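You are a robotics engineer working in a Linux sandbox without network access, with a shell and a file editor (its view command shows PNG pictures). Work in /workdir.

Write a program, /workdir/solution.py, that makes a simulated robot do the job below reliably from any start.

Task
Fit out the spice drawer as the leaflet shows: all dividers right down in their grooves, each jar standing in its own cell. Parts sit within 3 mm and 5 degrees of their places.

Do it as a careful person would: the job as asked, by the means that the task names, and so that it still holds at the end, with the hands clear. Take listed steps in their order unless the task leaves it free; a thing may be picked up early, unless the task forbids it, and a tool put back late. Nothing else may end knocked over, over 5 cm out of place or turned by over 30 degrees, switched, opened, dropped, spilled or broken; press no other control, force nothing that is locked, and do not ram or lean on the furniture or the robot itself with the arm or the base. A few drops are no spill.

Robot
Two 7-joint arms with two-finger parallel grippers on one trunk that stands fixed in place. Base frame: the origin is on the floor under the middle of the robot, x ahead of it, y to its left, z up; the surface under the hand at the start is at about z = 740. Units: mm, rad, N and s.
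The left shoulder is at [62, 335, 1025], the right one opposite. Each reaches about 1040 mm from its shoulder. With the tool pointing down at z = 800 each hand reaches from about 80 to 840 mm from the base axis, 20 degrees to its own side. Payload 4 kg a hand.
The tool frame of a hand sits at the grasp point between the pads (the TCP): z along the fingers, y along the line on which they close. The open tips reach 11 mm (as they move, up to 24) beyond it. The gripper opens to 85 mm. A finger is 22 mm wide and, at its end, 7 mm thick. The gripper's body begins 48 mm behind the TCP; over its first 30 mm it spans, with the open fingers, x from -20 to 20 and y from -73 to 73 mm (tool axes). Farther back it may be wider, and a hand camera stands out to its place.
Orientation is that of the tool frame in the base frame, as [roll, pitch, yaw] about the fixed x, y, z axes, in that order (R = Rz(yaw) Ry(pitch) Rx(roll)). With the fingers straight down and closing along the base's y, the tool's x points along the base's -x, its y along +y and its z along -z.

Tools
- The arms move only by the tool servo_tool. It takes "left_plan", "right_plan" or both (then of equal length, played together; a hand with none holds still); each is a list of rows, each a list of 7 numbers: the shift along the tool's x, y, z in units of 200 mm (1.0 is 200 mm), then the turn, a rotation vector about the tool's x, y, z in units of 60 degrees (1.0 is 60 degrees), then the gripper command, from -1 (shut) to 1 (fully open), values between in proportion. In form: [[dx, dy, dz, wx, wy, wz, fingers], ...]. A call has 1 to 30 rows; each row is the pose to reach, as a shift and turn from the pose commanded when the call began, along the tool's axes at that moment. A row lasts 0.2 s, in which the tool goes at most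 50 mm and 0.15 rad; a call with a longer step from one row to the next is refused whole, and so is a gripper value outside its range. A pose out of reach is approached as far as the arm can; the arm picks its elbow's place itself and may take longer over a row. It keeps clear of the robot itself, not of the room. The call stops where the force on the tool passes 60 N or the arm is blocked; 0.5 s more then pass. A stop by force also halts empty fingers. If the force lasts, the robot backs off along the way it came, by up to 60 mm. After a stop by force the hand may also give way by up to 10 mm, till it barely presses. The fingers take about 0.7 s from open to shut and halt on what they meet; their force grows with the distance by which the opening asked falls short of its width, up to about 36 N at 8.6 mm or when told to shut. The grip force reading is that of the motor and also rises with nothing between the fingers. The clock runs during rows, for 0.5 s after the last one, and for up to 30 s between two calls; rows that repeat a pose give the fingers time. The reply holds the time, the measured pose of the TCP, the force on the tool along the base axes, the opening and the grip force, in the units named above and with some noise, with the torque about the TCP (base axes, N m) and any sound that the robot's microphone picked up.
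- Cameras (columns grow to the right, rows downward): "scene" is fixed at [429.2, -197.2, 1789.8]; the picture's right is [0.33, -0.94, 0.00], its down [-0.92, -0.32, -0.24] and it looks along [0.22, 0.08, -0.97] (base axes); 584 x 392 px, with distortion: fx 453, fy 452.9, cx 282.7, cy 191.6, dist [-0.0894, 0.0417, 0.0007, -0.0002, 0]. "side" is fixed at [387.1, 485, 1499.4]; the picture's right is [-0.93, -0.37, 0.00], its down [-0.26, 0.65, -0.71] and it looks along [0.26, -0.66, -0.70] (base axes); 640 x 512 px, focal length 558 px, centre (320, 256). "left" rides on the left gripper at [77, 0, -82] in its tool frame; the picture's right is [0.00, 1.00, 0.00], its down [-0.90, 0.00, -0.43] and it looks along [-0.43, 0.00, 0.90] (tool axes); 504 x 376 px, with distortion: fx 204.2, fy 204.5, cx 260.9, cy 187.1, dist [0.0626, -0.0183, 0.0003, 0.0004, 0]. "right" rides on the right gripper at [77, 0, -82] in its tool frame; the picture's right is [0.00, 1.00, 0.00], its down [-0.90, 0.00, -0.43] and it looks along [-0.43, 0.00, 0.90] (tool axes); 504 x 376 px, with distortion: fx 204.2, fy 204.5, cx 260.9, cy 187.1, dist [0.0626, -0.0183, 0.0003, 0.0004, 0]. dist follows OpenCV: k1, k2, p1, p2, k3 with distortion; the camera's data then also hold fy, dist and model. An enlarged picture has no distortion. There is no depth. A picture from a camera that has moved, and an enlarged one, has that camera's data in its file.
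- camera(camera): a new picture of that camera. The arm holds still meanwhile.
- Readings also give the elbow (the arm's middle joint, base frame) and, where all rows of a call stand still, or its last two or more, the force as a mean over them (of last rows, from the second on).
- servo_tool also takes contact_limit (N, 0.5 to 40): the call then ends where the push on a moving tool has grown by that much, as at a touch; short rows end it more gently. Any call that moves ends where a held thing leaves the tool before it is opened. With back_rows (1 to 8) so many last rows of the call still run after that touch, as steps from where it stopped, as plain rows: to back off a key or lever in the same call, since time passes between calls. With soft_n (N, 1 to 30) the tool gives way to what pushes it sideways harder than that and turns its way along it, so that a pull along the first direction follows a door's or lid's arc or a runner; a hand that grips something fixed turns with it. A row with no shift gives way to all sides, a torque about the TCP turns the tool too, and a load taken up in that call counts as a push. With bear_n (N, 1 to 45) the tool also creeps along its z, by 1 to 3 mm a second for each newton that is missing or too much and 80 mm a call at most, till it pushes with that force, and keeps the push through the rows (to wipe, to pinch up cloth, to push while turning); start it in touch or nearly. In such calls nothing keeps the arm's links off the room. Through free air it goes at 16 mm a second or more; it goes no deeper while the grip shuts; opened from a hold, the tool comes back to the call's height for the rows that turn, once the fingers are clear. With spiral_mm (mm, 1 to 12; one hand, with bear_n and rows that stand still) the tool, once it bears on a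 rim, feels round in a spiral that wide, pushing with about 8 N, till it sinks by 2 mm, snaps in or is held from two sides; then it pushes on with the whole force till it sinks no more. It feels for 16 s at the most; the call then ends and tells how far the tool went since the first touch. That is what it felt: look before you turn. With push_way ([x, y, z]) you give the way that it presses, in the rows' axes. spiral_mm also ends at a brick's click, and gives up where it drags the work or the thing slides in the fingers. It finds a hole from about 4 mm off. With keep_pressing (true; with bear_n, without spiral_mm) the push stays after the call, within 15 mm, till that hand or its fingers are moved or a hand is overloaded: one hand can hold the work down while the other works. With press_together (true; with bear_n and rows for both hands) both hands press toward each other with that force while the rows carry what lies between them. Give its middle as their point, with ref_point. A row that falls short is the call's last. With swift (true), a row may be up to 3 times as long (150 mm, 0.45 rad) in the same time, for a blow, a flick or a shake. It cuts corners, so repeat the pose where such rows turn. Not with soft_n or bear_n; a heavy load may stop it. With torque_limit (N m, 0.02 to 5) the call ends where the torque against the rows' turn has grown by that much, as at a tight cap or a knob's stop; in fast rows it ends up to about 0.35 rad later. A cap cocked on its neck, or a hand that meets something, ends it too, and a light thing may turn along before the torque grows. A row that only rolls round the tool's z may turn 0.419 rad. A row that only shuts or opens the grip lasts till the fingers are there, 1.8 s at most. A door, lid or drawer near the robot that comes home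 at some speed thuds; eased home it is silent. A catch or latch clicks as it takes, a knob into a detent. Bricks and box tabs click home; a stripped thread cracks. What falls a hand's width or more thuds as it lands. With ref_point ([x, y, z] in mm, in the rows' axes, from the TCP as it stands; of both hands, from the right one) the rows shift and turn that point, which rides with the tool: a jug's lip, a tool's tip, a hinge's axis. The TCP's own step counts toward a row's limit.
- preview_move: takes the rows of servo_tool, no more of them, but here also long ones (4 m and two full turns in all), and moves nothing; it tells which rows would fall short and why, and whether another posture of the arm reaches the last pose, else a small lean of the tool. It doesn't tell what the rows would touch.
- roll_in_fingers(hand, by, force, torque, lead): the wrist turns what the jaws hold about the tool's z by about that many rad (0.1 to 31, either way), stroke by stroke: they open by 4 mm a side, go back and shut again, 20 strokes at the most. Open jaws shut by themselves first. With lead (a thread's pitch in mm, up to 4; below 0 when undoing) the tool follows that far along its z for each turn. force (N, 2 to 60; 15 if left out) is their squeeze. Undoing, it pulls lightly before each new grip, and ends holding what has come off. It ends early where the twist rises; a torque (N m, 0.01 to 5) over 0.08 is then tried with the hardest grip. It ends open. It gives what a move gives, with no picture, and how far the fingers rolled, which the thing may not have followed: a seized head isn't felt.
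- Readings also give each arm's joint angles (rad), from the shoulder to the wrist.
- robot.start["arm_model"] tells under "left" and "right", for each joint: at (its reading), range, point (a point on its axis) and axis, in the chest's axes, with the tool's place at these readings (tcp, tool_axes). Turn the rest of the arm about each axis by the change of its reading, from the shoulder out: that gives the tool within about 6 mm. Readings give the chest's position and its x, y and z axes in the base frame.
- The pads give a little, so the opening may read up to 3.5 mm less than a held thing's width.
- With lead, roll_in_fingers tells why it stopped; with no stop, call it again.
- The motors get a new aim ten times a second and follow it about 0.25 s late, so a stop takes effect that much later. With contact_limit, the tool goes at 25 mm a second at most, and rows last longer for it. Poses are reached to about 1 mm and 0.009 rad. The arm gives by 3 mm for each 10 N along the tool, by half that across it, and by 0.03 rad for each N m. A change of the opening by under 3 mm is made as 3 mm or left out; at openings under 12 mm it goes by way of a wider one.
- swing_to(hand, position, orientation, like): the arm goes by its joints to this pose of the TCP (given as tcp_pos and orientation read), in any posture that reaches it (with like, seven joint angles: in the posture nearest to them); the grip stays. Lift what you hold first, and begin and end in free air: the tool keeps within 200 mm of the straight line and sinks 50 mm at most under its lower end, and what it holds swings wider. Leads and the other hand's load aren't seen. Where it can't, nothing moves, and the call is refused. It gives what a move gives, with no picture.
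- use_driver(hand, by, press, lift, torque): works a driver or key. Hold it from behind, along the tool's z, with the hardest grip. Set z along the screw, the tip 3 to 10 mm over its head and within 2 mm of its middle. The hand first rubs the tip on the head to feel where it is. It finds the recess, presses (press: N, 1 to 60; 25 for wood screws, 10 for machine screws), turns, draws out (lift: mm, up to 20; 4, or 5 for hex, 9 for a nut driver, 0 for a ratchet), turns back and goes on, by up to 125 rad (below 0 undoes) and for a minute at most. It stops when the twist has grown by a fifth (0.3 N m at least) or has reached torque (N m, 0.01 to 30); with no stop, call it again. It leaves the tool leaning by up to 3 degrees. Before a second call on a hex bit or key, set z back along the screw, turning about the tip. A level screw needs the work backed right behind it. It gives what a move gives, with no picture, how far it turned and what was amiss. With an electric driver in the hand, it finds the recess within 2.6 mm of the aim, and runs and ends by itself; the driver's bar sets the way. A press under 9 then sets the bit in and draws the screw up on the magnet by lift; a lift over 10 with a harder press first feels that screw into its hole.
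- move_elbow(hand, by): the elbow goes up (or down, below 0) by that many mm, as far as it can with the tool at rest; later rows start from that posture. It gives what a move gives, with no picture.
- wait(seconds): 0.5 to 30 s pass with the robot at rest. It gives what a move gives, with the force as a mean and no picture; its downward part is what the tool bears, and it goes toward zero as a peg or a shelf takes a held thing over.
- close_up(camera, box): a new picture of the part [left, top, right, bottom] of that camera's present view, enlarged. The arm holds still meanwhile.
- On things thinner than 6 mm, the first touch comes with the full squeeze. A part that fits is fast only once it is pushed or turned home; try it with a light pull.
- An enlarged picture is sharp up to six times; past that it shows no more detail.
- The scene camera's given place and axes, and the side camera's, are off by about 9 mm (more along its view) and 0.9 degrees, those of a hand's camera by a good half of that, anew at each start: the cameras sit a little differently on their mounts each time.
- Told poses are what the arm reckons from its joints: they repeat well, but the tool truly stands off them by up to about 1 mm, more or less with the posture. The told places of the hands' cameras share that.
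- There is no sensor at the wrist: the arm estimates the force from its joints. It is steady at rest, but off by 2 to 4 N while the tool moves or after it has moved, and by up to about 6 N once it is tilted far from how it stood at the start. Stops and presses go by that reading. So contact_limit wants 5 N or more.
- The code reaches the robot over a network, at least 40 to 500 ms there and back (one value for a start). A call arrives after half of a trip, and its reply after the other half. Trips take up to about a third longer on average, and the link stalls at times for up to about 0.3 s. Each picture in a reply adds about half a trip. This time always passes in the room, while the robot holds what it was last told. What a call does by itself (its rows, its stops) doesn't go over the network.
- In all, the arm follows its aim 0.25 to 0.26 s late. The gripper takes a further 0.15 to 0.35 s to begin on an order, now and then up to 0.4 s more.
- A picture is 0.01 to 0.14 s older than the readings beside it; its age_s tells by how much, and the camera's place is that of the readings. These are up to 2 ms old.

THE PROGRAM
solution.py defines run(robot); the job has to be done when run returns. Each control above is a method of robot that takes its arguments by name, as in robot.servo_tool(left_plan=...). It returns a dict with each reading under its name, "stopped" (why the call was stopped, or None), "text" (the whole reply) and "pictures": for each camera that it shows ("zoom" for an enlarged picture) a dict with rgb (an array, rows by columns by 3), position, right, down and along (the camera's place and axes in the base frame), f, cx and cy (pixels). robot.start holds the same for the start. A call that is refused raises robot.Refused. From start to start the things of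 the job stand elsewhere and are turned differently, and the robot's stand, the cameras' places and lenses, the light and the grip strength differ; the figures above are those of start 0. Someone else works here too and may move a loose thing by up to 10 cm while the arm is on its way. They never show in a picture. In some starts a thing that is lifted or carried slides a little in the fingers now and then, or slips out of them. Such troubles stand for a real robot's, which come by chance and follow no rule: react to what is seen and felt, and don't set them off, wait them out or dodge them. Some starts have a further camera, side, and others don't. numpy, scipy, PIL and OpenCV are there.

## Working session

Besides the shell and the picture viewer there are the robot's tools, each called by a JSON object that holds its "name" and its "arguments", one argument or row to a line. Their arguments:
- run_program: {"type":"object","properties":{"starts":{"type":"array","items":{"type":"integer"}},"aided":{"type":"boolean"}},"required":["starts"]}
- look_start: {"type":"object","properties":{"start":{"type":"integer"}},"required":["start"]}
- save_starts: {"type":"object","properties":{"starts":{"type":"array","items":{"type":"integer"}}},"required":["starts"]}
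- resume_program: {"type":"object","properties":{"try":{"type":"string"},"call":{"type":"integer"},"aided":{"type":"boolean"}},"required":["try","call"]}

Start 0 reads:
time: 0.0
left_tcp_pos: [449.6, 97.9, 1068.1]
left_orientation: [-3.14, 0.002, 3.141]
left_contact_force: [0.0, 0.0, 0.0]
left_moment: [0.0, 0.0, 0.0]
left_gripper_width: 85.2
left_grip_force: 0.1
left_joint angles: [0.293, 0.37, -0.361, 1.356, 0.129, 1.438, 2.491]
left_elbow: [205.1, 291.9, 1418.1]
right_tcp_pos: [487.8, -324.6, 1027.5]
right_orientation: [3.14, 0.003, 3.14]
right_contact_force: [0.0, 0.0, 0.0]
right_moment: [0.0, 0.0, 0.0]
right_gripper_width: 85.2
right_grip_force: 0.1
right_joint angles: [-0.721, 0.56, -1.196, 1.531, 0.524, 1.405, 2.634]
right_elbow: [217.9, -481.0, 1384.0]
chest position: [-0.1, 0.0, 1024.7]
chest axes: [[1.0, 0.0, 0.0], [0.0, 1.0, 0.0], [0.0, 0.0, 1.0]]
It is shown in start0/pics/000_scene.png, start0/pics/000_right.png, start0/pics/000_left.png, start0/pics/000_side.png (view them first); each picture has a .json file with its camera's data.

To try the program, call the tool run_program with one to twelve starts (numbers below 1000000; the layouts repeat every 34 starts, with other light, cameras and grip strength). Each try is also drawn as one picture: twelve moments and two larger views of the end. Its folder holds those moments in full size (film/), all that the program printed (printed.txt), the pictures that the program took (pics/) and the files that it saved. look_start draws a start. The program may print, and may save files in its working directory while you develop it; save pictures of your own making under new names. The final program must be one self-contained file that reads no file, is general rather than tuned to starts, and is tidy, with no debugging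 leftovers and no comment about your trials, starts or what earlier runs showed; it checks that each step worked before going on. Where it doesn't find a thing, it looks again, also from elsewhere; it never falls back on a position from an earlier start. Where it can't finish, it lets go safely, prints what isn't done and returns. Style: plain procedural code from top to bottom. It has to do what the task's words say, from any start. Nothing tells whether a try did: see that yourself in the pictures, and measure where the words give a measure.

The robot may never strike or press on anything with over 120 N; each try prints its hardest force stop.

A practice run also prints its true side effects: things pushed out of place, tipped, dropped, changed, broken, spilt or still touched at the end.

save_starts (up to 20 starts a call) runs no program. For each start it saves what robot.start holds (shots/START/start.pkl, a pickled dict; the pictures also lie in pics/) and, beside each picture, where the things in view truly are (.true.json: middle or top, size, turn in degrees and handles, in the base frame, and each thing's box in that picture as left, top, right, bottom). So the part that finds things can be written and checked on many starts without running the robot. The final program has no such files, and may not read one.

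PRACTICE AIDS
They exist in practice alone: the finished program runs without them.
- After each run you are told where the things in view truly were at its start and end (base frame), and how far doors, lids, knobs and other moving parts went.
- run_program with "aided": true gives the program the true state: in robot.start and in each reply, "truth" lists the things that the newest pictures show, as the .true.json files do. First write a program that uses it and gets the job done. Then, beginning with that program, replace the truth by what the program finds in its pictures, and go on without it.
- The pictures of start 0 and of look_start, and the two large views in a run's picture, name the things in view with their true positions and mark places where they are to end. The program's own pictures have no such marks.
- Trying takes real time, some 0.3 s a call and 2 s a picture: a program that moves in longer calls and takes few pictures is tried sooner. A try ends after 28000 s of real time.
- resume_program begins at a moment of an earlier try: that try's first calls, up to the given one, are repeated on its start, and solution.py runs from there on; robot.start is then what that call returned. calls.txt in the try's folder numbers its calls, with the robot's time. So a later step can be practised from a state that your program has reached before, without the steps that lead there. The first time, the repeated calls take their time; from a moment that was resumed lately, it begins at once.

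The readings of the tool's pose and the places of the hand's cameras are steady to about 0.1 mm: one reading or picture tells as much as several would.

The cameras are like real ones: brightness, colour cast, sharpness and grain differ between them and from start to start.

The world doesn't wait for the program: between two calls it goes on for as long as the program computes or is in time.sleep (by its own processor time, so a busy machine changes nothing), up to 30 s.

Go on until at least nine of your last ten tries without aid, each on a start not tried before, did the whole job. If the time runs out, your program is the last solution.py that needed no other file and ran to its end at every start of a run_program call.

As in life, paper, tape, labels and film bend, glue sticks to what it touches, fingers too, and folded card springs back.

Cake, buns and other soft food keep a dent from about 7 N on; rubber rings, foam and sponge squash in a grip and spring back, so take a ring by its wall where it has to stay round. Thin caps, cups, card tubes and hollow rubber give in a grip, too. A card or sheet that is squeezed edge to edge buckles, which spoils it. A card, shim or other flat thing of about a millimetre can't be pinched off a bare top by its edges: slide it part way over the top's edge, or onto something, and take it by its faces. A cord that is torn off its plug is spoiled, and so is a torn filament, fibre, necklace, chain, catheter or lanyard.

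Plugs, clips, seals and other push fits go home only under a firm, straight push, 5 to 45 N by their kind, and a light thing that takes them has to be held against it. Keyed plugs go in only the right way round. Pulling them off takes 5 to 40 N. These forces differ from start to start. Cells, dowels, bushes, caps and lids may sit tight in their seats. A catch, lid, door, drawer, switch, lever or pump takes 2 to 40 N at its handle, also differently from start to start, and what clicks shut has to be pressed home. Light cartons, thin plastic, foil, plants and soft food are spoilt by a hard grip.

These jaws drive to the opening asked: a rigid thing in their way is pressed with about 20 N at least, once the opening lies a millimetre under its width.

```bash
cd /workdir; ls -laR . | head -50; cat start0/pics/*.json; nproc; free -g; python3 -V; pip list 2>/dev/null
```

```text
.:
total 16
drwxr-xr-x  4 agent agent 4096 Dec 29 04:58 .
drwxr-xr-x 22 root  root  4096 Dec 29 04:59 ..
drwxr-xr-x  2 agent agent 4096 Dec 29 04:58 pics
drwxr-xr-x  3 agent agent 4096 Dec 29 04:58 start0

./pics:
total 8
drwxr-xr-x 2 agent agent 4096 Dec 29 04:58 .
drwxr-xr-x 4 agent agent 4096 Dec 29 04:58 ..

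./start0:
total 12
drwxr-xr-x 3 agent agent 4096 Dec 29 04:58 .
drwxr-xr-x 4 agent agent 4096 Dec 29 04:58 ..
drwxr-xr-x 2 agent agent 4096 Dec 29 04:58 pics

./start0/pics:
total 1380
drwxr-xr-x 2 agent agent   4096 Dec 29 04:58 .
drwxr-xr-x 3 agent agent   4096 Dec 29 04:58 ..
-rw-r--r-- 1 agent agent    269 Jan  1  1970 000_left.json
-rw-r--r-- 1 agent agent 274634 Jan  1  1970 000_left.png
-rw-r--r-- 1 agent agent    273 Jan  1  1970 000_right.json
-rw-r--r-- 1 agent agent 250397 Jan  1  1970 000_right.png
-rw-r--r-- 1 agent agent    275 Jan  1  1970 000_scene.json
-rw-r--r-- 1 agent agent 372251 Jan  1  1970 000_scene.png
-rw-r--r-- 1 agent agent    195 Jan  1  1970 000_side.json
-rw-r--r-- 1 agent agent 480841 Jan  1  1970 000_side.png
{"position": [372.4, 97.7, 1148.8], "right": [-0.0025, 1.0, 0.0006], "down": [0.9022, 0.002, 0.4313], "along": [0.4313, 0.0017, -0.9022], "f": 204.2, "cx": 260.9, "cy": 187.1, "fy": 204.5, "dist": [0.0626, -0.0183, 0.0003, 0.0004, 0], "model": "radial", "age_s": 0.047}{"position": [411.6, -325.2, 1109.5], "right": [-0.0011, 1.0, 0.0039], "down": [0.9013, -0.0007, 0.4331], "along": [0.4331, 0.0039, -0.9013], "f": 204.2, "cx": 260.9, "cy": 187.1, "fy": 204.5, "dist": [0.0626, -0.0183, 0.0003, 0.0004, 0], "model": "radial", "age_s": 0.041}{"position": [429.2, -197.2, 1789.8], "right": [0.329, -0.9443, 0.0], "down": [-0.9178, -0.3198, -0.2354], "along": [0.2223, 0.0774, -0.9719], "f": 453.0, "cx": 282.7, "cy": 191.6, "fy": 452.9, "dist": [-0.0894, 0.0417, 0.0007, -0.0002, 0], "model": "radial", "age_s": 0.028}{"position": [387.1, 485.0, 1499.4], "right": [-0.9294, -0.369, 0.0], "down": [-0.2591, 0.6527, -0.7119], "along": [0.2627, -0.6617, -0.7023], "f": 557.6, "cx": 320.0, "cy": 256.0, "age_s": 0.03}2
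               total        used        free      shared  buff/cache   available
Mem:               3           0           3           0           0           3
Swap:              0           0           0
Python 3.13.15
```

View /workdir/start0/pics/000_scene.png

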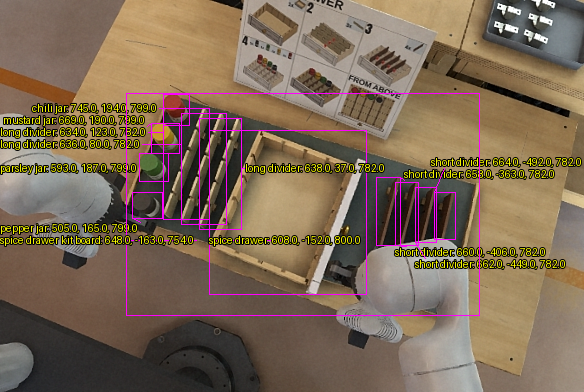

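View /workdir/start0/pics/000_right.png

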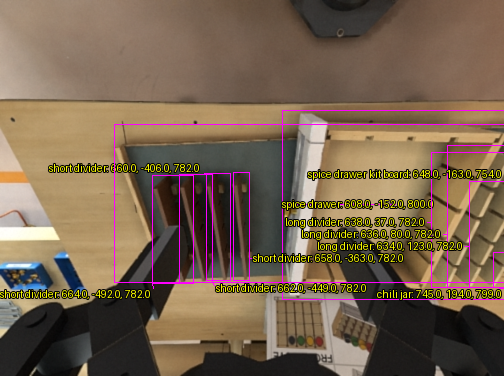

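View /workdir/start0/pics/000_left.png

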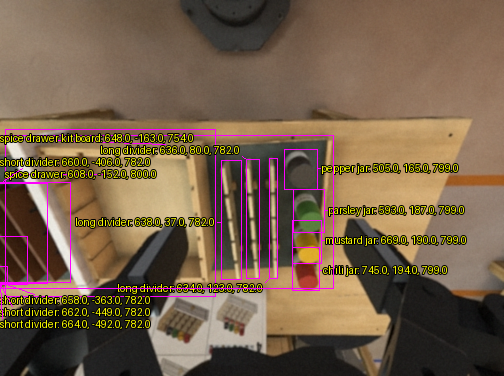

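View /workdir/start0/pics/000_side.png

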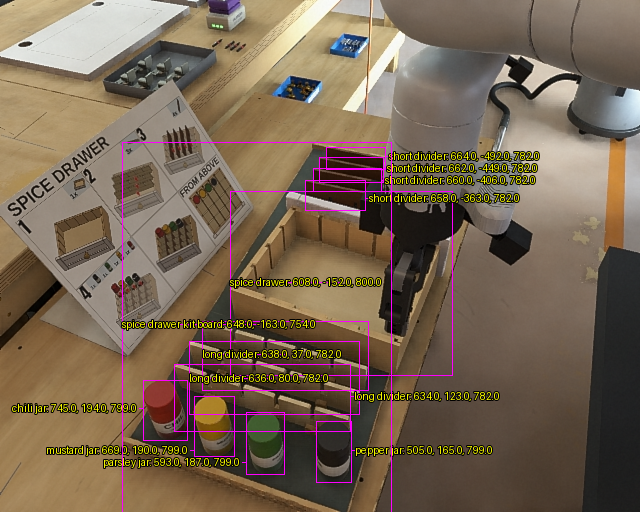

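{"name": "save_starts", "arguments": {
  "starts": [0,1,2,3,4,5,6,7,8,9,10,11,12,13,14,15,16,17,18,19]
}}

```text
shots/0: start.pkl, pics/000_scene.true.json, pics/000_right.true.json, pics/000_left.true.json, pics/000_side.true.json
shots/1: start.pkl, pics/000_scene.true.json, pics/000_right.true.json, pics/000_left.true.json, pics/000_side.true.json
shots/2: start.pkl, pics/000_scene.true.json, pics/000_right.true.json, pics/000_left.true.json, pics/000_side.true.json
shots/3: start.pkl, pics/000_scene.true.json, pics/000_right.true.json, pics/000_left.true.json, pics/000_side.true.json
shots/4: start.pkl, pics/000_scene.true.json, pics/000_right.true.json, pics/000_left.true.json, pics/000_side.true.json
shots/5: start.pkl, pics/000_scene.true.json, pics/000_right.true.json, pics/000_left.true.json, pics/000_side.true.json
shots/6: start.pkl, pics/000_scene.true.json, pics/000_right.true.json, pics/000_left.true.json, pics/000_side.true.json
shots/7: start.pkl, pics/000_scene.true.json, pics/000_right.true.json, pics/000_left.true.json, pics/000_side.true.json
shots/8: start.pkl, pics/000_scene.true.json, pics/000_right.true.json, pics/000_left.true.json, pics/000_side.true.json
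shots/9: start.pkl, pics/000_scene.true.json, pics/000_right.true.json, pics/000_left.true.json, pics/000_side.true.json
shots/10: start.pkl, pics/000_scene.true.json, pics/000_right.true.json, pics/000_left.true.json, pics/000_side.true.json
shots/11: start.pkl, pics/000_scene.true.json, pics/000_right.true.json, pics/000_left.true.json, pics/000_side.true.json
shots/12: start.pkl, pics/000_scene.true.json, pics/000_right.true.json, pics/000_left.true.json, pics/000_side.true.json
shots/13: start.pkl, pics/000_scene.true.json, pics/000_right.true.json, pics/000_left.true.json, pics/000_side.true.json
shots/14: start.pkl, pics/000_scene.true.json, pics/000_right.true.json, pics/000_left.true.json, pics/000_side.true.json
shots/15: start.pkl, pics/000_scene.true.json, pics/000_right.true.json, pics/000_left.true.json, pics/000_side.true.json
shots/16: start.pkl, pics/000_scene.true.json, pics/000_right.true.json, pics/000_left.true.json, pics/000_side.true.json
shots/17: start.pkl, pics/000_scene.true.json, pics/000_right.true.json, pics/000_left.true.json, pics/000_side.true.json
shots/18: start.pkl, pics/000_scene.true.json, pics/000_right.true.json, pics/000_left.true.json, pics/000_side.true.json
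shots/19: start.pkl, pics/000_scene.true.json, pics/000_right.true.json, pics/000_left.true.json, pics/000_side.true.json
```

```bash
cd /workdir; ls -R shots | head -40; cat shots/0/pics/*scene*.true.json; python3 -c "
import numpy, scipy, cv2, PIL; print(numpy.__version__, scipy.__version__, cv2.__version__, PIL.__version__)
import matplotlib"
```

```text
shots:
0
1
10
11
12
13
14
15
16
17
18
19
2
3
4
5
6
7
8
9

shots/0:
pics
start.pkl

shots/0/pics:
000_left.json
000_left.png
000_left.true.json
000_right.json
000_right.png
000_right.true.json
000_scene.json
000_scene.png
000_scene.true.json
000_side.json
000_side.png
000_side.true.json

{"time_s": 0.0, "things": [{"name": "spice drawer", "centre": [608.0, -152.0, 800.0], "size": [314.0, 274.0, 92.0], "yaw": -2.0, "tilt": 0, "foot_top_z": [754.0, 846.0], "box": [209, 130, 366, 294]}, {"name": "long divider", "centre": [638.0, 37.0, 782.0], "size": [270.0, 6.0, 56.0], "yaw": 3.0, "tilt": 0, "foot_top_z": [754.0, 810.0], "box": [199, 118, 241, 229]}, {"name": "long divider", "centre": [636.0, 80.0, 782.0], "size": [270.0, 6.0, 56.0], "yaw": 3.0, "tilt": 0, "foot_top_z": [754.0, 810.0], "box": [181, 113, 226, 224]}, {"name": "long divider", "centre": [634.0, 123.0, 782.0], "size": [270.0, 6.0, 56.0], "yaw": 3.0, "tilt": 0, "foot_top_z": [754.0, 810.0], "box": [163, 108, 209, 219]}, {"name": "short divider", "centre": [658.0, -363.0, 782.0], "size": [216.0, 6.0, 56.0], "yaw": 3.0, "tilt": 0, "foot_top_z": [754.0, 810.0], "box": [376, 177, 400, 245]}, {"name": "short divider", "centre": [660.0, -406.0, 782.0], "size": [216.0, 6.0, 56.0], "yaw": 3.0, "tilt": 0, "foot_top_z": [754.0, 810.0], "box": [395, 182, 418, 245]}, {"name": "short divider", "centre": [662.0, -449.0, 782.0], "size": [216.0, 6.0, 56.0], "yaw": 3.0, "tilt":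 0, "foot_top_z": [754.0, 810.0], "box": [415, 187, 436, 242]}, {"name": "short divider", "centre": [664.0, -492.0, 782.0], "size": [216.0, 6.0, 56.0], "yaw": 3.0, "tilt": 0, "foot_top_z": [754.0, 810.0], "box": [434, 192, 455, 239]}, {"name": "chili jar", "centre": [745.0, 194.0, 799.0], "size": [44.0, 44.0, 90.0], "yaw": -107.0, "tilt": 0, "foot_top_z": [754.0, 844.0], "box": [163, 94, 189, 125]}, {"name": "mustard jar", "centre": [669.0, 190.0, 799.0], "size": [44.0, 44.0, 90.0], "yaw": -95.0, "tilt": 0, "foot_top_z": [754.0, 844.0], "box": [151, 123, 179, 153]}, {"name": "parsley jar", "centre": [593.0, 187.0, 799.0], "size": [44.0, 44.0, 90.0], "yaw": -83.0, "tilt": 0, "foot_top_z": [754.0, 844.0], "box": [139, 153, 168, 181]}, {"name": "pepper jar", "centre": [505.0, 165.0, 799.0], "size": [44.0, 44.0, 90.0], "yaw": 113.0, "tilt": 0, "foot_top_z": [754.0, 844.0], "box": [132, 192, 162, 218]}, {"name": "spice drawer kit board", "centre": [648.0, -163.0, 754.0], "size": [800.0, 330.0, 28.0], "yaw": -87.0, "tilt": 0, "foot_top_z": [740.0, 768.0], "box": [126, 93, 479, 315]}]}2.3.5 1.16.1 4.12.0 12.3.0Traceback (most recent call last):
  File "<string>", line 3, in <module>
    import matplotlib
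ModuleNotFoundError: No module named 'matplotlib'
```

{"name": "save_starts", "arguments": {
  "starts": [20,21,22,23,24,25,26,27,28,29,30,31,32,33]
}}

```text
shots/20: start.pkl, pics/000_scene.true.json, pics/000_right.true.json, pics/000_left.true.json, pics/000_side.true.json
shots/21: start.pkl, pics/000_scene.true.json, pics/000_right.true.json, pics/000_left.true.json, pics/000_side.true.json
shots/22: start.pkl, pics/000_scene.true.json, pics/000_right.true.json, pics/000_left.true.json, pics/000_side.true.json
shots/23: start.pkl, pics/000_scene.true.json, pics/000_right.true.json, pics/000_left.true.json, pics/000_side.true.json
shots/24: start.pkl, pics/000_scene.true.json, pics/000_right.true.json, pics/000_left.true.json, pics/000_side.true.json
shots/25: start.pkl, pics/000_scene.true.json, pics/000_right.true.json, pics/000_left.true.json, pics/000_side.true.json
shots/26: start.pkl, pics/000_scene.true.json, pics/000_right.true.json, pics/000_left.true.json, pics/000_side.true.json
shots/27: start.pkl, pics/000_scene.true.json, pics/000_right.true.json, pics/000_left.true.json, pics/000_side.true.json
shots/28: start.pkl, pics/000_scene.true.json, pics/000_right.true.json, pics/000_left.true.json, pics/000_side.true.json
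shots/29: start.pkl, pics/000_scene.true.json, pics/000_right.true.json, pics/000_left.true.json, pics/000_side.true.json
shots/30: start.pkl, pics/000_scene.true.json, pics/000_right.true.json, pics/000_left.true.json, pics/000_side.true.json
shots/31: start.pkl, pics/000_scene.true.json, pics/000_right.true.json, pics/000_left.true.json, pics/000_side.true.json
shots/32: start.pkl, pics/000_scene.true.json, pics/000_right.true.json, pics/000_left.true.json, pics/000_side.true.json
shots/33: start.pkl, pics/000_scene.true.json, pics/000_right.true.json, pics/000_left.true.json, pics/000_side.true.json
```

```bash
cd /workdir; mkdir -p tmp; cat > tmp/ls.py <<'E'
import json,pickle,glob,os
import numpy as np, cv2
for s in range(34):
    th={}
    L=[]
    for f in glob.glob(f'shots/{s}/pics/*.true.json'):
        for t in json.load(open(f))['things']:
            k=(t['name'],tuple(t['centre']))
            th[k]=t
    d=pickle.load(open(f'shots/{s}/start.pkl','rb'))
    print('==',s,list(d['pictures'].keys()), d['left_tcp_pos'], d['right_tcp_pos'], d['chest position'] if 'chest position' in d else '')
    for k,t in sorted(th.items()):
        print('   ',t['name'],t['centre'],t['size'],t['yaw'],t['foot_top_z'], {a:b for a,b in t.items() if a not in('name','centre','size','yaw','foot_top_z','box','tilt')})
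E
python3 tmp/ls.py | head -150; python3 -c "
import pickle
d=pickle.load(open('shots/0/start.pkl','rb'))
for k,v in d.items():
    if k!='pictures': print(k,repr(v))
for k,v in d['pictures'].items(): print(k,{a:(b if a!='rgb' else b.shape) for a,b in v.items()})
"
```

```text
== 0 ['scene', 'right', 'left', 'side'] [449.6, 97.9, 1068.1] [487.8, -324.6, 1027.5] [-0.1, 0.0, 1024.7]
    chili jar [745.0, 194.0, 799.0] [44.0, 44.0, 90.0] -107.0 [754.0, 844.0] {}
    long divider [634.0, 123.0, 782.0] [270.0, 6.0, 56.0] 3.0 [754.0, 810.0] {}
    long divider [636.0, 80.0, 782.0] [270.0, 6.0, 56.0] 3.0 [754.0, 810.0] {}
    long divider [638.0, 37.0, 782.0] [270.0, 6.0, 56.0] 3.0 [754.0, 810.0] {}
    mustard jar [669.0, 190.0, 799.0] [44.0, 44.0, 90.0] -95.0 [754.0, 844.0] {}
    parsley jar [593.0, 187.0, 799.0] [44.0, 44.0, 90.0] -83.0 [754.0, 844.0] {}
    pepper jar [505.0, 165.0, 799.0] [44.0, 44.0, 90.0] 113.0 [754.0, 844.0] {}
    short divider [658.0, -363.0, 782.0] [216.0, 6.0, 56.0] 3.0 [754.0, 810.0] {}
    short divider [660.0, -406.0, 782.0] [216.0, 6.0, 56.0] 3.0 [754.0, 810.0] {}
    short divider [662.0, -449.0, 782.0] [216.0, 6.0, 56.0] 3.0 [754.0, 810.0] {}
    short divider [664.0, -492.0, 782.0] [216.0, 6.0, 56.0] 3.0 [754.0, 810.0] {}
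    spice drawer [608.0, -152.0, 800.0] [314.0, 274.0, 92.0] -2.0 [754.0, 846.0] {}
    spice drawer kit board [648.0, -163.0, 754.0] [800.0, 330.0, 28.0] -87.0 [740.0, 768.0] {}
== 1 ['scene', 'right', 'left', 'side'] [421.0, 184.0, 1114.6] [472.8, -268.0, 1074.6] [0.1, 0.0, 1025.0]
    chili jar [814.0, 236.0, 799.0] [44.0, 44.0, 90.0] 84.0 [754.0, 844.0] {}
    long divider [694.0, 143.0, 782.0] [270.0, 6.0, 56.0] 1.0 [754.0, 810.0] {}
    long divider [694.0, 186.0, 782.0] [270.0, 6.0, 56.0] 1.0 [754.0, 810.0] {}
    long divider [695.0, 100.0, 782.0] [270.0, 6.0, 56.0] 1.0 [754.0, 810.0] {}
    mustard jar [730.0, 253.0, 799.0] [44.0, 44.0, 90.0] -97.0 [754.0, 844.0] {}
    parsley jar [654.0, 251.0, 799.0] [44.0, 44.0, 90.0] -85.0 [754.0, 844.0] {}
    pepper jar [558.0, 267.0, 799.0] [44.0, 44.0, 90.0] 55.0 [754.0, 844.0] {}
    short divider [703.0, -300.0, 782.0] [216.0, 6.0, 56.0] 1.0 [754.0, 810.0] {}
    short divider [704.0, -343.0, 782.0] [216.0, 6.0, 56.0] 1.0 [754.0, 810.0] {}
    short divider [705.0, -386.0, 782.0] [216.0, 6.0, 56.0] 1.0 [754.0, 810.0] {}
    short divider [706.0, -429.0, 782.0] [216.0, 6.0, 56.0] 1.0 [754.0, 810.0] {}
    spice drawer [704.0, -100.0, 800.0] [314.0, 274.0, 92.0] -89.0 [754.0, 846.0] {}
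    spice drawer kit board [699.0, -100.0, 754.0] [800.0, 330.0, 28.0] -89.0 [740.0, 768.0] {}
== 2 ['scene', 'right', 'left', 'side'] [492.4, 229.5, 1066.5] [406.4, -215.4, 1119.9] [-0.3, 0.0, 1024.7]
    chili jar [755.0, 262.0, 799.0] [44.0, 44.0, 90.0] -111.0 [754.0, 844.0] {}
    long divider [638.0, 112.0, 782.0] [270.0, 6.0, 56.0] -1.0 [754.0, 810.0] {}
    long divider [639.0, 155.0, 782.0] [270.0, 6.0, 56.0] -1.0 [754.0, 810.0] {}
    long divider [640.0, 198.0, 782.0] [270.0, 6.0, 56.0] -1.0 [754.0, 810.0] {}
    mustard jar [679.0, 263.0, 799.0] [44.0, 44.0, 90.0] -99.0 [754.0, 844.0] {}
    parsley jar [603.0, 264.0, 799.0] [44.0, 44.0, 90.0] -87.0 [754.0, 844.0] {}
    pepper jar [519.0, 245.0, 799.0] [44.0, 44.0, 90.0] -8.0 [754.0, 844.0] {}
    short divider [630.0, -417.0, 782.0] [216.0, 6.0, 56.0] -1.0 [754.0, 810.0] {}
    short divider [631.0, -374.0, 782.0] [216.0, 6.0, 56.0] -1.0 [754.0, 810.0] {}
    short divider [631.0, -331.0, 782.0] [216.0, 6.0, 56.0] -1.0 [754.0, 810.0] {}
    short divider [632.0, -288.0, 782.0] [216.0, 6.0, 56.0] -1.0 [754.0, 810.0] {}
    spice drawer [670.0, -91.0, 800.0] [314.0, 274.0, 92.0] -79.0 [754.0, 846.0] {}
== 3 ['scene', 'right', 'left', 'side'] [380.2, 259.9, 1117.6] [451.9, -82.8, 1113.8] [0.1, -0.2, 1024.5]
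    chili jar [862.0, 382.0, 799.0] [44.0, 44.0, 90.0] -112.0 [754.0, 844.0] {}
    long divider [743.0, 234.0, 782.0] [270.0, 6.0, 56.0] -2.0 [754.0, 810.0] {}
    long divider [744.0, 277.0, 782.0] [270.0, 6.0, 56.0] -2.0 [754.0, 810.0] {}
    long divider [746.0, 320.0, 782.0] [270.0, 6.0, 56.0] -2.0 [754.0, 810.0] {}
    mustard jar [786.0, 385.0, 799.0] [44.0, 44.0, 90.0] -100.0 [754.0, 844.0] {}
    parsley jar [710.0, 388.0, 799.0] [44.0, 44.0, 90.0] -88.0 [754.0, 844.0] {}
    pepper jar [634.0, 390.0, 799.0] [44.0, 44.0, 90.0] -76.0 [754.0, 844.0] {}
    short divider [724.0, -294.0, 782.0] [216.0, 6.0, 56.0] -2.0 [754.0, 810.0] {}
    short divider [726.0, -251.0, 782.0] [216.0, 6.0, 56.0] -2.0 [754.0, 810.0] {}
    short divider [727.0, -208.0, 782.0] [216.0, 6.0, 56.0] -2.0 [754.0, 810.0] {}
    short divider [729.0, -165.0, 782.0] [216.0, 6.0, 56.0] -2.0 [754.0, 810.0] {}
    spice drawer [692.0, 30.0, 800.0] [314.0, 274.0, 92.0] 174.0 [754.0, 846.0] {}
== 4 ['scene', 'right', 'left', 'side'] [447.0, 107.8, 1103.7] [487.8, -325.0, 1029.2] [0.0, -0.1, 1024.7]
    chili jar [844.0, 188.0, 799.0] [44.0, 44.0, 90.0] -107.0 [754.0, 844.0] {}
    long divider [734.0, 116.0, 782.0] [270.0, 6.0, 56.0] 3.0 [754.0, 810.0] {}
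    long divider [736.0, 73.0, 782.0] [270.0, 6.0, 56.0] 3.0 [754.0, 810.0] {}
    long divider [738.0, 30.0, 782.0] [270.0, 6.0, 56.0] 3.0 [754.0, 810.0] {}
    mustard jar [753.0, 200.0, 799.0] [44.0, 44.0, 90.0] -89.0 [754.0, 844.0] {}
    parsley jar [692.0, 180.0, 799.0] [44.0, 44.0, 90.0] -83.0 [754.0, 844.0] {}
    pepper jar [616.0, 176.0, 799.0] [44.0, 44.0, 90.0] -71.0 [754.0, 844.0] {}
    short divider [759.0, -369.0, 782.0] [216.0, 6.0, 56.0] 3.0 [754.0, 810.0] {}
    short divider [762.0, -412.0, 782.0] [216.0, 6.0, 56.0] 3.0 [754.0, 810.0] {}
    short divider [764.0, -455.0, 782.0] [216.0, 6.0, 56.0] 3.0 [754.0, 810.0] {}
    short divider [766.0, -498.0, 782.0] [216.0, 6.0, 56.0] 3.0 [754.0, 810.0] {}
    spice drawer [708.0, -153.0, 800.0] [314.0, 274.0, 92.0] 96.0 [754.0, 846.0] {}
    spice drawer kit board [749.0, -170.0, 754.0] [800.0, 330.0, 28.0] -87.0 [740.0, 768.0] {}
== 5 ['scene', 'right', 'left', 'side'] [473.2, 267.7, 1078.4] [432.7, -156.2, 1113.3] [0.1, -0.0, 1024.7]
    chili jar [687.0, 329.0, 799.0] [44.0, 44.0, 90.0] -107.0 [754.0, 844.0] {}
    long divider [577.0, 257.0, 782.0] [270.0, 6.0, 56.0] 3.0 [754.0, 810.0] {}
    long divider [580.0, 214.0, 782.0] [270.0, 6.0, 56.0] 3.0 [754.0, 810.0] {}
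    long divider [582.0, 171.0, 782.0] [270.0, 6.0, 56.0] 3.0 [754.0, 810.0] {}
    mustard jar [611.0, 325.0, 799.0] [44.0, 44.0, 90.0] -95.0 [754.0, 844.0] {}
    parsley jar [535.0, 320.0, 799.0] [44.0, 44.0, 90.0] -83.0 [754.0, 844.0] {}
    pepper jar [464.0, 296.0, 799.0] [44.0, 44.0, 90.0] 138.0 [754.0, 844.0] {}
    short divider [605.0, -229.0, 782.0] [216.0, 6.0, 56.0] 3.0 [754.0, 810.0] {}
    short divider [608.0, -272.0, 782.0] [216.0, 6.0, 56.0] 3.0 [754.0, 810.0] {}
    short divider [610.0, -314.0, 782.0] [216.0, 6.0, 56.0] 3.0 [754.0, 810.0] {}
    short divider [613.0, -357.0, 782.0] [216.0, 6.0, 56.0] 3.0 [754.0, 810.0] {}
    spice drawer [538.0, -30.0, 800.0] [314.0, 274.0, 92.0] -93.0 [754.0, 846.0] {}
    spice drawer kit board [594.0, -29.0, 754.0] [800.0, 330.0, 28.0] -87.0 [740.0, 768.0] {}
== 6 ['scene', 'right', 'left', 'side'] [412.8, 202.4, 1118.0] [499.3, -213.8, 1047.9] [0.1, -0.0, 1024.6]
    chili jar [793.0, 337.0, 799.0] [44.0, 44.0, 90.0] -108.0 [754.0, 844.0] {}
    long divider [681.0, 268.0, 782.0] [270.0, 6.0, 56.0] 2.0 [754.0, 810.0] {}
    long divider [682.0, 225.0, 782.0] [270.0, 6.0, 56.0] 2.0 [754.0, 810.0] {}
    long divider [684.0, 182.0, 782.0] [270.0, 6.0, 56.0] 2.0 [754.0, 810.0] {}
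    mustard jar [713.0, 352.0, 799.0] [44.0, 44.0, 90.0] 15.0 [754.0, 844.0] {}
    parsley jar [641.0, 332.0, 799.0] [44.0, 44.0, 90.0] -84.0 [754.0, 844.0] {}
    pepper jar [565.0, 330.0, 799.0] [44.0, 44.0, 90.0] -72.0 [754.0, 844.0] {}
    short divider [697.0, -218.0, 782.0] [216.0, 6.0, 56.0] 2.0 [754.0, 810.0] {}
    short divider [698.0, -261.0, 782.0] [216.0, 6.0, 56.0] 2.0 [754.0, 810.0] {}
    short divider [700.0, -304.0, 782.0] [216.0, 6.0, 56.0] 2.0 [754.0, 810.0] {}
    short divider [701.0, -347.0, 782.0] [216.0, 6.0, 56.0] 2.0 [754.0, 810.0] {}
    spice drawer [695.0, -18.0, 800.0] [314.0, 274.0, 92.0] -88.0 [754.0, 846.0] {}
    spice drawer kit board [690.0, -18.0, 754.0] [800.0, 330.0, 28.0] -88.0 [740.0, 768.0] {}
== 7 ['scene', 'right', 'left', 'side'] [499.8, 214.1, 1039.1] [422.5, -182.1, 1079.7] [-0.0, 0.0, 1024.8]
    chili jar [817.0, 252.0, 799.0] [44.0, 44.0, 90.0] -80.0 [754.0, 844.0] {}
    long divider [691.0, 107.0, 782.0] [270.0, 6.0, 56.0] -1.0 [754.0, 810.0] {}
    long divider [691.0, 150.0, 782.0] [270.0, 6.0, 56.0] -1.0 [754.0, 810.0] {}
    long divider [692.0, 193.0, 782.0] [270.0, 6.0, 56.0] -1.0 [754.0, 810.0] {}
    mustard jar [731.0, 258.0, 799.0] [44.0, 44.0, 90.0] -99.0 [754.0, 844.0] {}
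    parsley jar [655.0, 259.0, 799.0] [44.0, 44.0, 90.0] -87.0 [754.0, 844.0] {}
    pepper jar [579.0, 260.0, 799.0] [44.0, 44.0, 90.0] -75.0 [754.0, 844.0] {}
    short divider [684.0, -422.0, 782.0] [216.0, 6.0, 56.0] -1.0 [754.0, 810.0] {}
    short divider [684.0, -379.0, 782.0] [216.0, 6.0, 56.0] -1.0 [754.0, 810.0] {}
    short divider [685.0, -336.0, 782.0] [216.0, 6.0, 56.0] -1.0 [754.0, 810.0] {}
    short divider [685.0, -293.0, 782.0] [216.0, 6.0, 56.0] -1.0 [754.0, 810.0] {}
    spice drawer [693.0, -93.0, 800.0] [314.0, 274.0, 92.0] -91.0 [754.0, 846.0] {}
    spice drawer kit board [688.0, -93.0, 754.0] [800.0, 330.0, 28.0] -91.0 [740.0, 768.0] {}
== 8 ['scene', 'right', 'left', 'side'] [417.2, 191.3, 1078.1] [422.0, -183.0, 1118.2] [0.1, 0.1, 1024.9]
    chili jar [797.0, 304.0, 799.0] [44.0, 44.0, 90.0] -109.0 [754.0, 844.0] {}
    long divider [684.0, 236.0, 782.0] [270.0, 6.0, 56.0] 1.0 [754.0, 810.0] {}
    long divider [685.0, 150.0, 782.0] [270.0, 6.0, 56.0] 1.0 [754.0, 810.0] {}
    long divider [685.0, 193.0, 782.0] [270.0, 6.0, 56.0] 1.0 [754.0, 810.0] {}
    mustard jar [721.0, 302.0, 799.0] [44.0, 44.0, 90.0] -97.0 [754.0, 844.0] {}
    parsley jar [650.0, 289.0, 799.0] [44.0, 44.0, 90.0] -95.0 [754.0, 844.0] {}
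    pepper jar [569.0, 300.0, 799.0] [44.0, 44.0, 90.0] -73.0 [754.0, 844.0] {}
    short divider [691.0, -250.0, 782.0] [216.0, 6.0, 56.0] 1.0 [754.0, 810.0] {}
    short divider [692.0, -336.0, 782.0] [216.0, 6.0, 56.0] 1.0 [754.0, 810.0] {}
    short divider [692.0, -293.0, 782.0] [216.0, 6.0, 56.0] 1.0 [754.0, 810.0] {}
    short divider [693.0, -379.0, 782.0] [216.0, 6.0, 56.0] 1.0 [754.0, 810.0] {}
    spice drawer [693.0, -50.0, 800.0] [314.0, 274.0, 92.0] -89.0 [754.0, 846.0] {}
== 9 ['scene', 'right', 'left', 'side'] [443.7, 120.0, 1073.7] [504.6, -203.1, 1037.1] [0.0, 0.0, 1024.8]
    chili jar [764.0, 240.0, 799.0] [44.0, 44.0, 90.0] -110.0 [754.0, 844.0] {}
    long divider [650.0, 88.0, 782.0] [270.0, 6.0, 56.0] 0.0 [754.0, 810.0] {}
    long divider [650.0, 131.0, 782.0] [270.0, 6.0, 56.0] 0.0 [754.0, 810.0] {}
    long divider [650.0, 174.0, 782.0] [270.0, 6.0, 56.0] 0.0 [754.0, 810.0] {}
    mustard jar [688.0, 240.0, 799.0] [44.0, 44.0, 90.0] -98.0 [754.0, 844.0] {}
    parsley jar [612.0, 240.0, 799.0] [44.0, 44.0, 90.0] -86.0 [754.0, 844.0] {}
    pepper jar [536.0, 240.0, 799.0] [44.0, 44.0, 90.0] -74.0 [754.0, 844.0] {}
    short divider [649.0, -441.0, 782.0] [216.0, 6.0, 56.0] 0.0 [754.0, 810.0] {}
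    short divider [649.0, -398.0, 782.0] [216.0, 6.0, 56.0] 0.0 [754.0, 810.0] {}
    short divider [649.0, -355.0, 782.0] [216.0, 6.0, 56.0] 0.0 [754.0, 810.0] {}
    short divider [649.0, -312.0, 782.0] [216.0, 6.0, 56.0] 0.0 [754.0, 810.0] {}
    spice drawer [655.0, -112.0, 800.0] [314.0, 274.0, 92.0] -90.0 [754.0, 846.0] {}
    spice drawer kit board [650.0, -112.0, 754.0] [800.0, 330.0, 28.0] -90.0 [740.0, 768.0] {}
== 10 ['scene', 'right', 'left', 'side'] [425.0, 175.8, 1080.4] [433.9, -152.0, 1084.5] [0.1, -0.1, 1024.7]
    chili jar [731.0, 322.0, 799.0] [44.0, 44.0, 90.0] -80.0 [754.0, 844.0] {}
    long divider [632.0, 248.0, 782.0] [270.0, 6.0, 56.0] 3.0 [754.0, 810.0] {}
    long divider [635.0, 205.0, 782.0] [270.0, 6.0, 56.0] 3.0 [754.0, 810.0] {}
    long divider [638.0, 162.0, 782.0] [270.0, 6.0, 56.0] 3.0 [754.0, 810.0] {}
    mustard jar [667.0, 316.0, 799.0] [44.0, 44.0, 90.0] -95.0 [754.0, 844.0] {}
    parsley jar [591.0, 311.0, 799.0] [44.0, 44.0, 90.0] -83.0 [754.0, 844.0] {}
    pepper jar [507.0, 287.0, 799.0] [44.0, 44.0, 90.0] -4.0 [754.0, 844.0] {}
    short divider [661.0, -237.0, 782.0] [216.0, 6.0, 56.0] 3.0 [754.0, 810.0] {}
    short divider [663.0, -280.0, 782.0] [216.0, 6.0, 56.0] 3.0 [754.0, 810.0] {}
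    short divider [666.0, -323.0, 782.0] [216.0, 6.0, 56.0] 3.0 [754.0, 810.0] {}
    short divider [668.0, -366.0, 782.0] [216.0, 6.0, 56.0] 3.0 [754.0, 810.0] {}
    spice drawer [629.0, -61.0, 800.0] [314.0, 274.0, 92.0] 175.0 [754.0, 846.0] {}
stopped None
text 'time: 0.0\nleft_tcp_pos: [449.6, 97.9, 1068.1]\nleft_orientation: [-3.14, 0.002, 3.141]\nleft_contact_force: [0.0, 0.0, 0.0]\nleft_moment: [0.0, 0.0, 0.0]\nleft_gripper_width: 85.2\nleft_grip_force: 0.1\nleft_joint angles: [0.293, 0.37, -0.361, 1.356, 0.129, 1.438, 2.491]\nleft_elbow: [205.1, 291.9, 1418.1]\nright_tcp_pos: [487.8, -324.6, 1027.5]\nright_orientation: [3.14, 0.003, 3.14]\nright_contact_force: [0.0, 0.0, 0.0]\nright_moment: [0.0, 0.0, 0.0]\nright_gripper_width: 85.2\nright_grip_force: 0.1\nright_joint angles: [-0.721, 0.56, -1.196, 1.531, 0.524, 1.405, 2.634]\nright_elbow: [217.9, -481.0, 1384.0]\nchest position: [-0.1, 0.0, 1024.7]\nchest axes: [[1.0, 0.0, 0.0], [0.0, 1.0, 0.0], [0.0, 0.0, 1.0]]'
time 0.0
left_tcp_pos [449.6, 97.9, 1068.1]
left_orientation [-3.14, 0.002, 3.141]
left_contact_force [0.0, 0.0, 0.0]
left_moment [0.0, 0.0, 0.0]
left_gripper_width 85.2
left_grip_force 0.1
left_joint angles [0.293, 0.37, -0.361, 1.356, 0.129, 1.438, 2.491]
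left_elbow [205.1, 291.9, 1418.1]
right_tcp_pos [487.8, -324.6, 1027.5]
right_orientation [3.14, 0.003, 3.14]
right_contact_force [0.0, 0.0, 0.0]
right_moment [0.0, 0.0, 0.0]
right_gripper_width 85.2
right_grip_force 0.1
right_joint angles [-0.721, 0.56, -1.196, 1.531, 0.524, 1.405, 2.634]
right_elbow [217.9, -481.0, 1384.0]
chest position [-0.1, 0.0, 1024.7]
chest axes [[1.0, 0.0, 0.0], [0.0, 1.0, 0.0], [0.0, 0.0, 1.0]]
arm_model {'left': {'at': [0.29391, 0.36966, -0.36181, 1.35612, 0.12898, 1.43763, 2.49058], 'range': [[-3.05433, 3.05433], [-2.19911, 2.19911], [-3.05433, 3.05433], [0.03491, 2.53073], [-3.05433, 3.05433], [-2.04204, 2.04204], [-3.05433, 3.05433]], 'point': [[60.0, 330.0, -128.4], [61.6, 335.1, 0.0], [136.1, 319.2, 196.2], [205.1, 292.1, 393.2], [365.8, 161.9, 366.6], [449.3, 98.2, 352.7], [449.4, 97.9, 185.2]], 'axis': [[0.0, 0.0, -1.0], [0.2897, 0.9571, 0.0], [0.3457, -0.1046, 0.9325], [0.5869, 0.7995, -0.1279], [0.789, -0.6002, -0.1314], [0.6054, 0.7959, -0.0003], [0.0009, -0.0011, -1.0]], 'slides': [False, False, False, False, False, False, False], 'tcp': [449.5, 97.7, 43.2], 'tool_axes': [[-1.0, -0.0008, -0.0009], [-0.0008, 1.0, -0.0011], [0.0009, -0.0011, -1.0]]}, 'right': {'at': [-0.72065, 0.56077, -1.19503, 1.5303, 0.52447, 1.40586, 2.6337], 'range': [[-3.05433, 3.05433], [-2.19911, 2.19911], [-3.05433, 3.05433], [0.03491, 2.53073], [-3.05433, 3.05433], [-2.04204, 2.04204], [-3.05433, 3.05433]], 'point': [[60.0, -330.0, -128.4], [56.5, -334.0, 0.0], [136.3, -412.6, 178.2], [218.1, -481.4, 359.5], [395.8, -376.4, 329.1], [487.1, -325.5, 312.1], [487.5, -325.0, 144.6]], 'axis': [[0.0, 0.0, 1.0], [0.6598, 0.7514, 0.0], [-0.3996, 0.3509, -0.8469], [-0.3498, 0.7956, 0.4947], [-0.8628, -0.4793, 0.1608], [-0.4855, 0.8742, 0.0005], [-0.0028, -0.0022, 1.0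]], 'slides': [False, False, False, False, False, False, False], 'tcp': [487.9, -324.7, 2.6], 'tool_axes': [[-1.0, 0.001, -0.0028], [0.0009, 1.0, 0.0022], [0.0028, 0.0022, -1.0]]}}
scene {'position': array([ 429.2, -197.2, 1789.8]), 'right': array([ 0.329 , -0.9443,  0.    ]), 'down': array([-0.9178, -0.3198, -0.2354]), 'along': array([ 0.2223,  0.0774, -0.9719]), 'f': 453.0, 'cx': 282.7, 'cy': 191.6, 'fy': 452.9, 'dist': array([-0.0894,  0.0417,  0.0007, -0.0002,  0.    ]), 'model': 'radial', 'age_s': 0.028, 'rgb': (392, 584, 3)}
right {'position': array([ 411.6, -325.2, 1109.5]), 'right': array([-0.0011,  1.    ,  0.0039]), 'down': array([ 9.013e-01, -7.000e-04,  4.331e-01]), 'along': array([ 0.4331,  0.0039, -0.9013]), 'f': 204.2, 'cx': 260.9, 'cy': 187.1, 'fy': 204.5, 'dist': array([ 0.0626, -0.0183,  0.0003,  0.0004,  0.    ]), 'model': 'radial', 'age_s': 0.041, 'rgb': (376, 504, 3)}
left {'position': array([ 372.4,   97.7, 1148.8]), 'right': array([-2.5e-03,  1.0e+00,  6.0e-04]), 'down': array([0.9022, 0.002 , 0.4313]), 'along': array([ 0.4313,  0.0017, -0.9022]), 'f': 204.2, 'cx': 260.9, 'cy': 187.1, 'fy': 204.5, 'dist': array([ 0.0626, -0.0183,  0.0003,  0.0004,  0.    ]), 'model': 'radial', 'age_s': 0.047, 'rgb': (376, 504, 3)}
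side {'position': array([ 387.1,  485. , 1499.4]), 'right': array([-0.9294, -0.369 ,  0.    ]), 'down': array([-0.2591,  0.6527, -0.7119]), 'along': array([ 0.2627, -0.6617, -0.7023]), 'f': 557.6, 'cx': 320.0, 'cy': 256.0, 'age_s': 0.03, 'rgb': (512, 640, 3)}Traceback (most recent call last):
  File "/workdir/tmp/ls.py", line 13, in <module>
    print('   ',t['name'],t['centre'],t['size'],t['yaw'],t['foot_top_z'], {a:b for a,b in t.items() if a not in('name','centre','size','yaw','foot_top_z','box','tilt')})
    ~~~~~^^^^^^^^^^^^^^^^^^^^^^^^^^^^^^^^^^^^^^^^^^^^^^^^^^^^^^^^^^^^^^^^^^^^^^^^^^^^^^^^^^^^^^^^^^^^^^^^^^^^^^^^^^^^^^^^^^^^^^^^^^^^^^^^^^^^^^^^^^^^^^^^^^^^^^^^^^^^^^^^
BrokenPipeError: [Errno 32] Broken pipe
```

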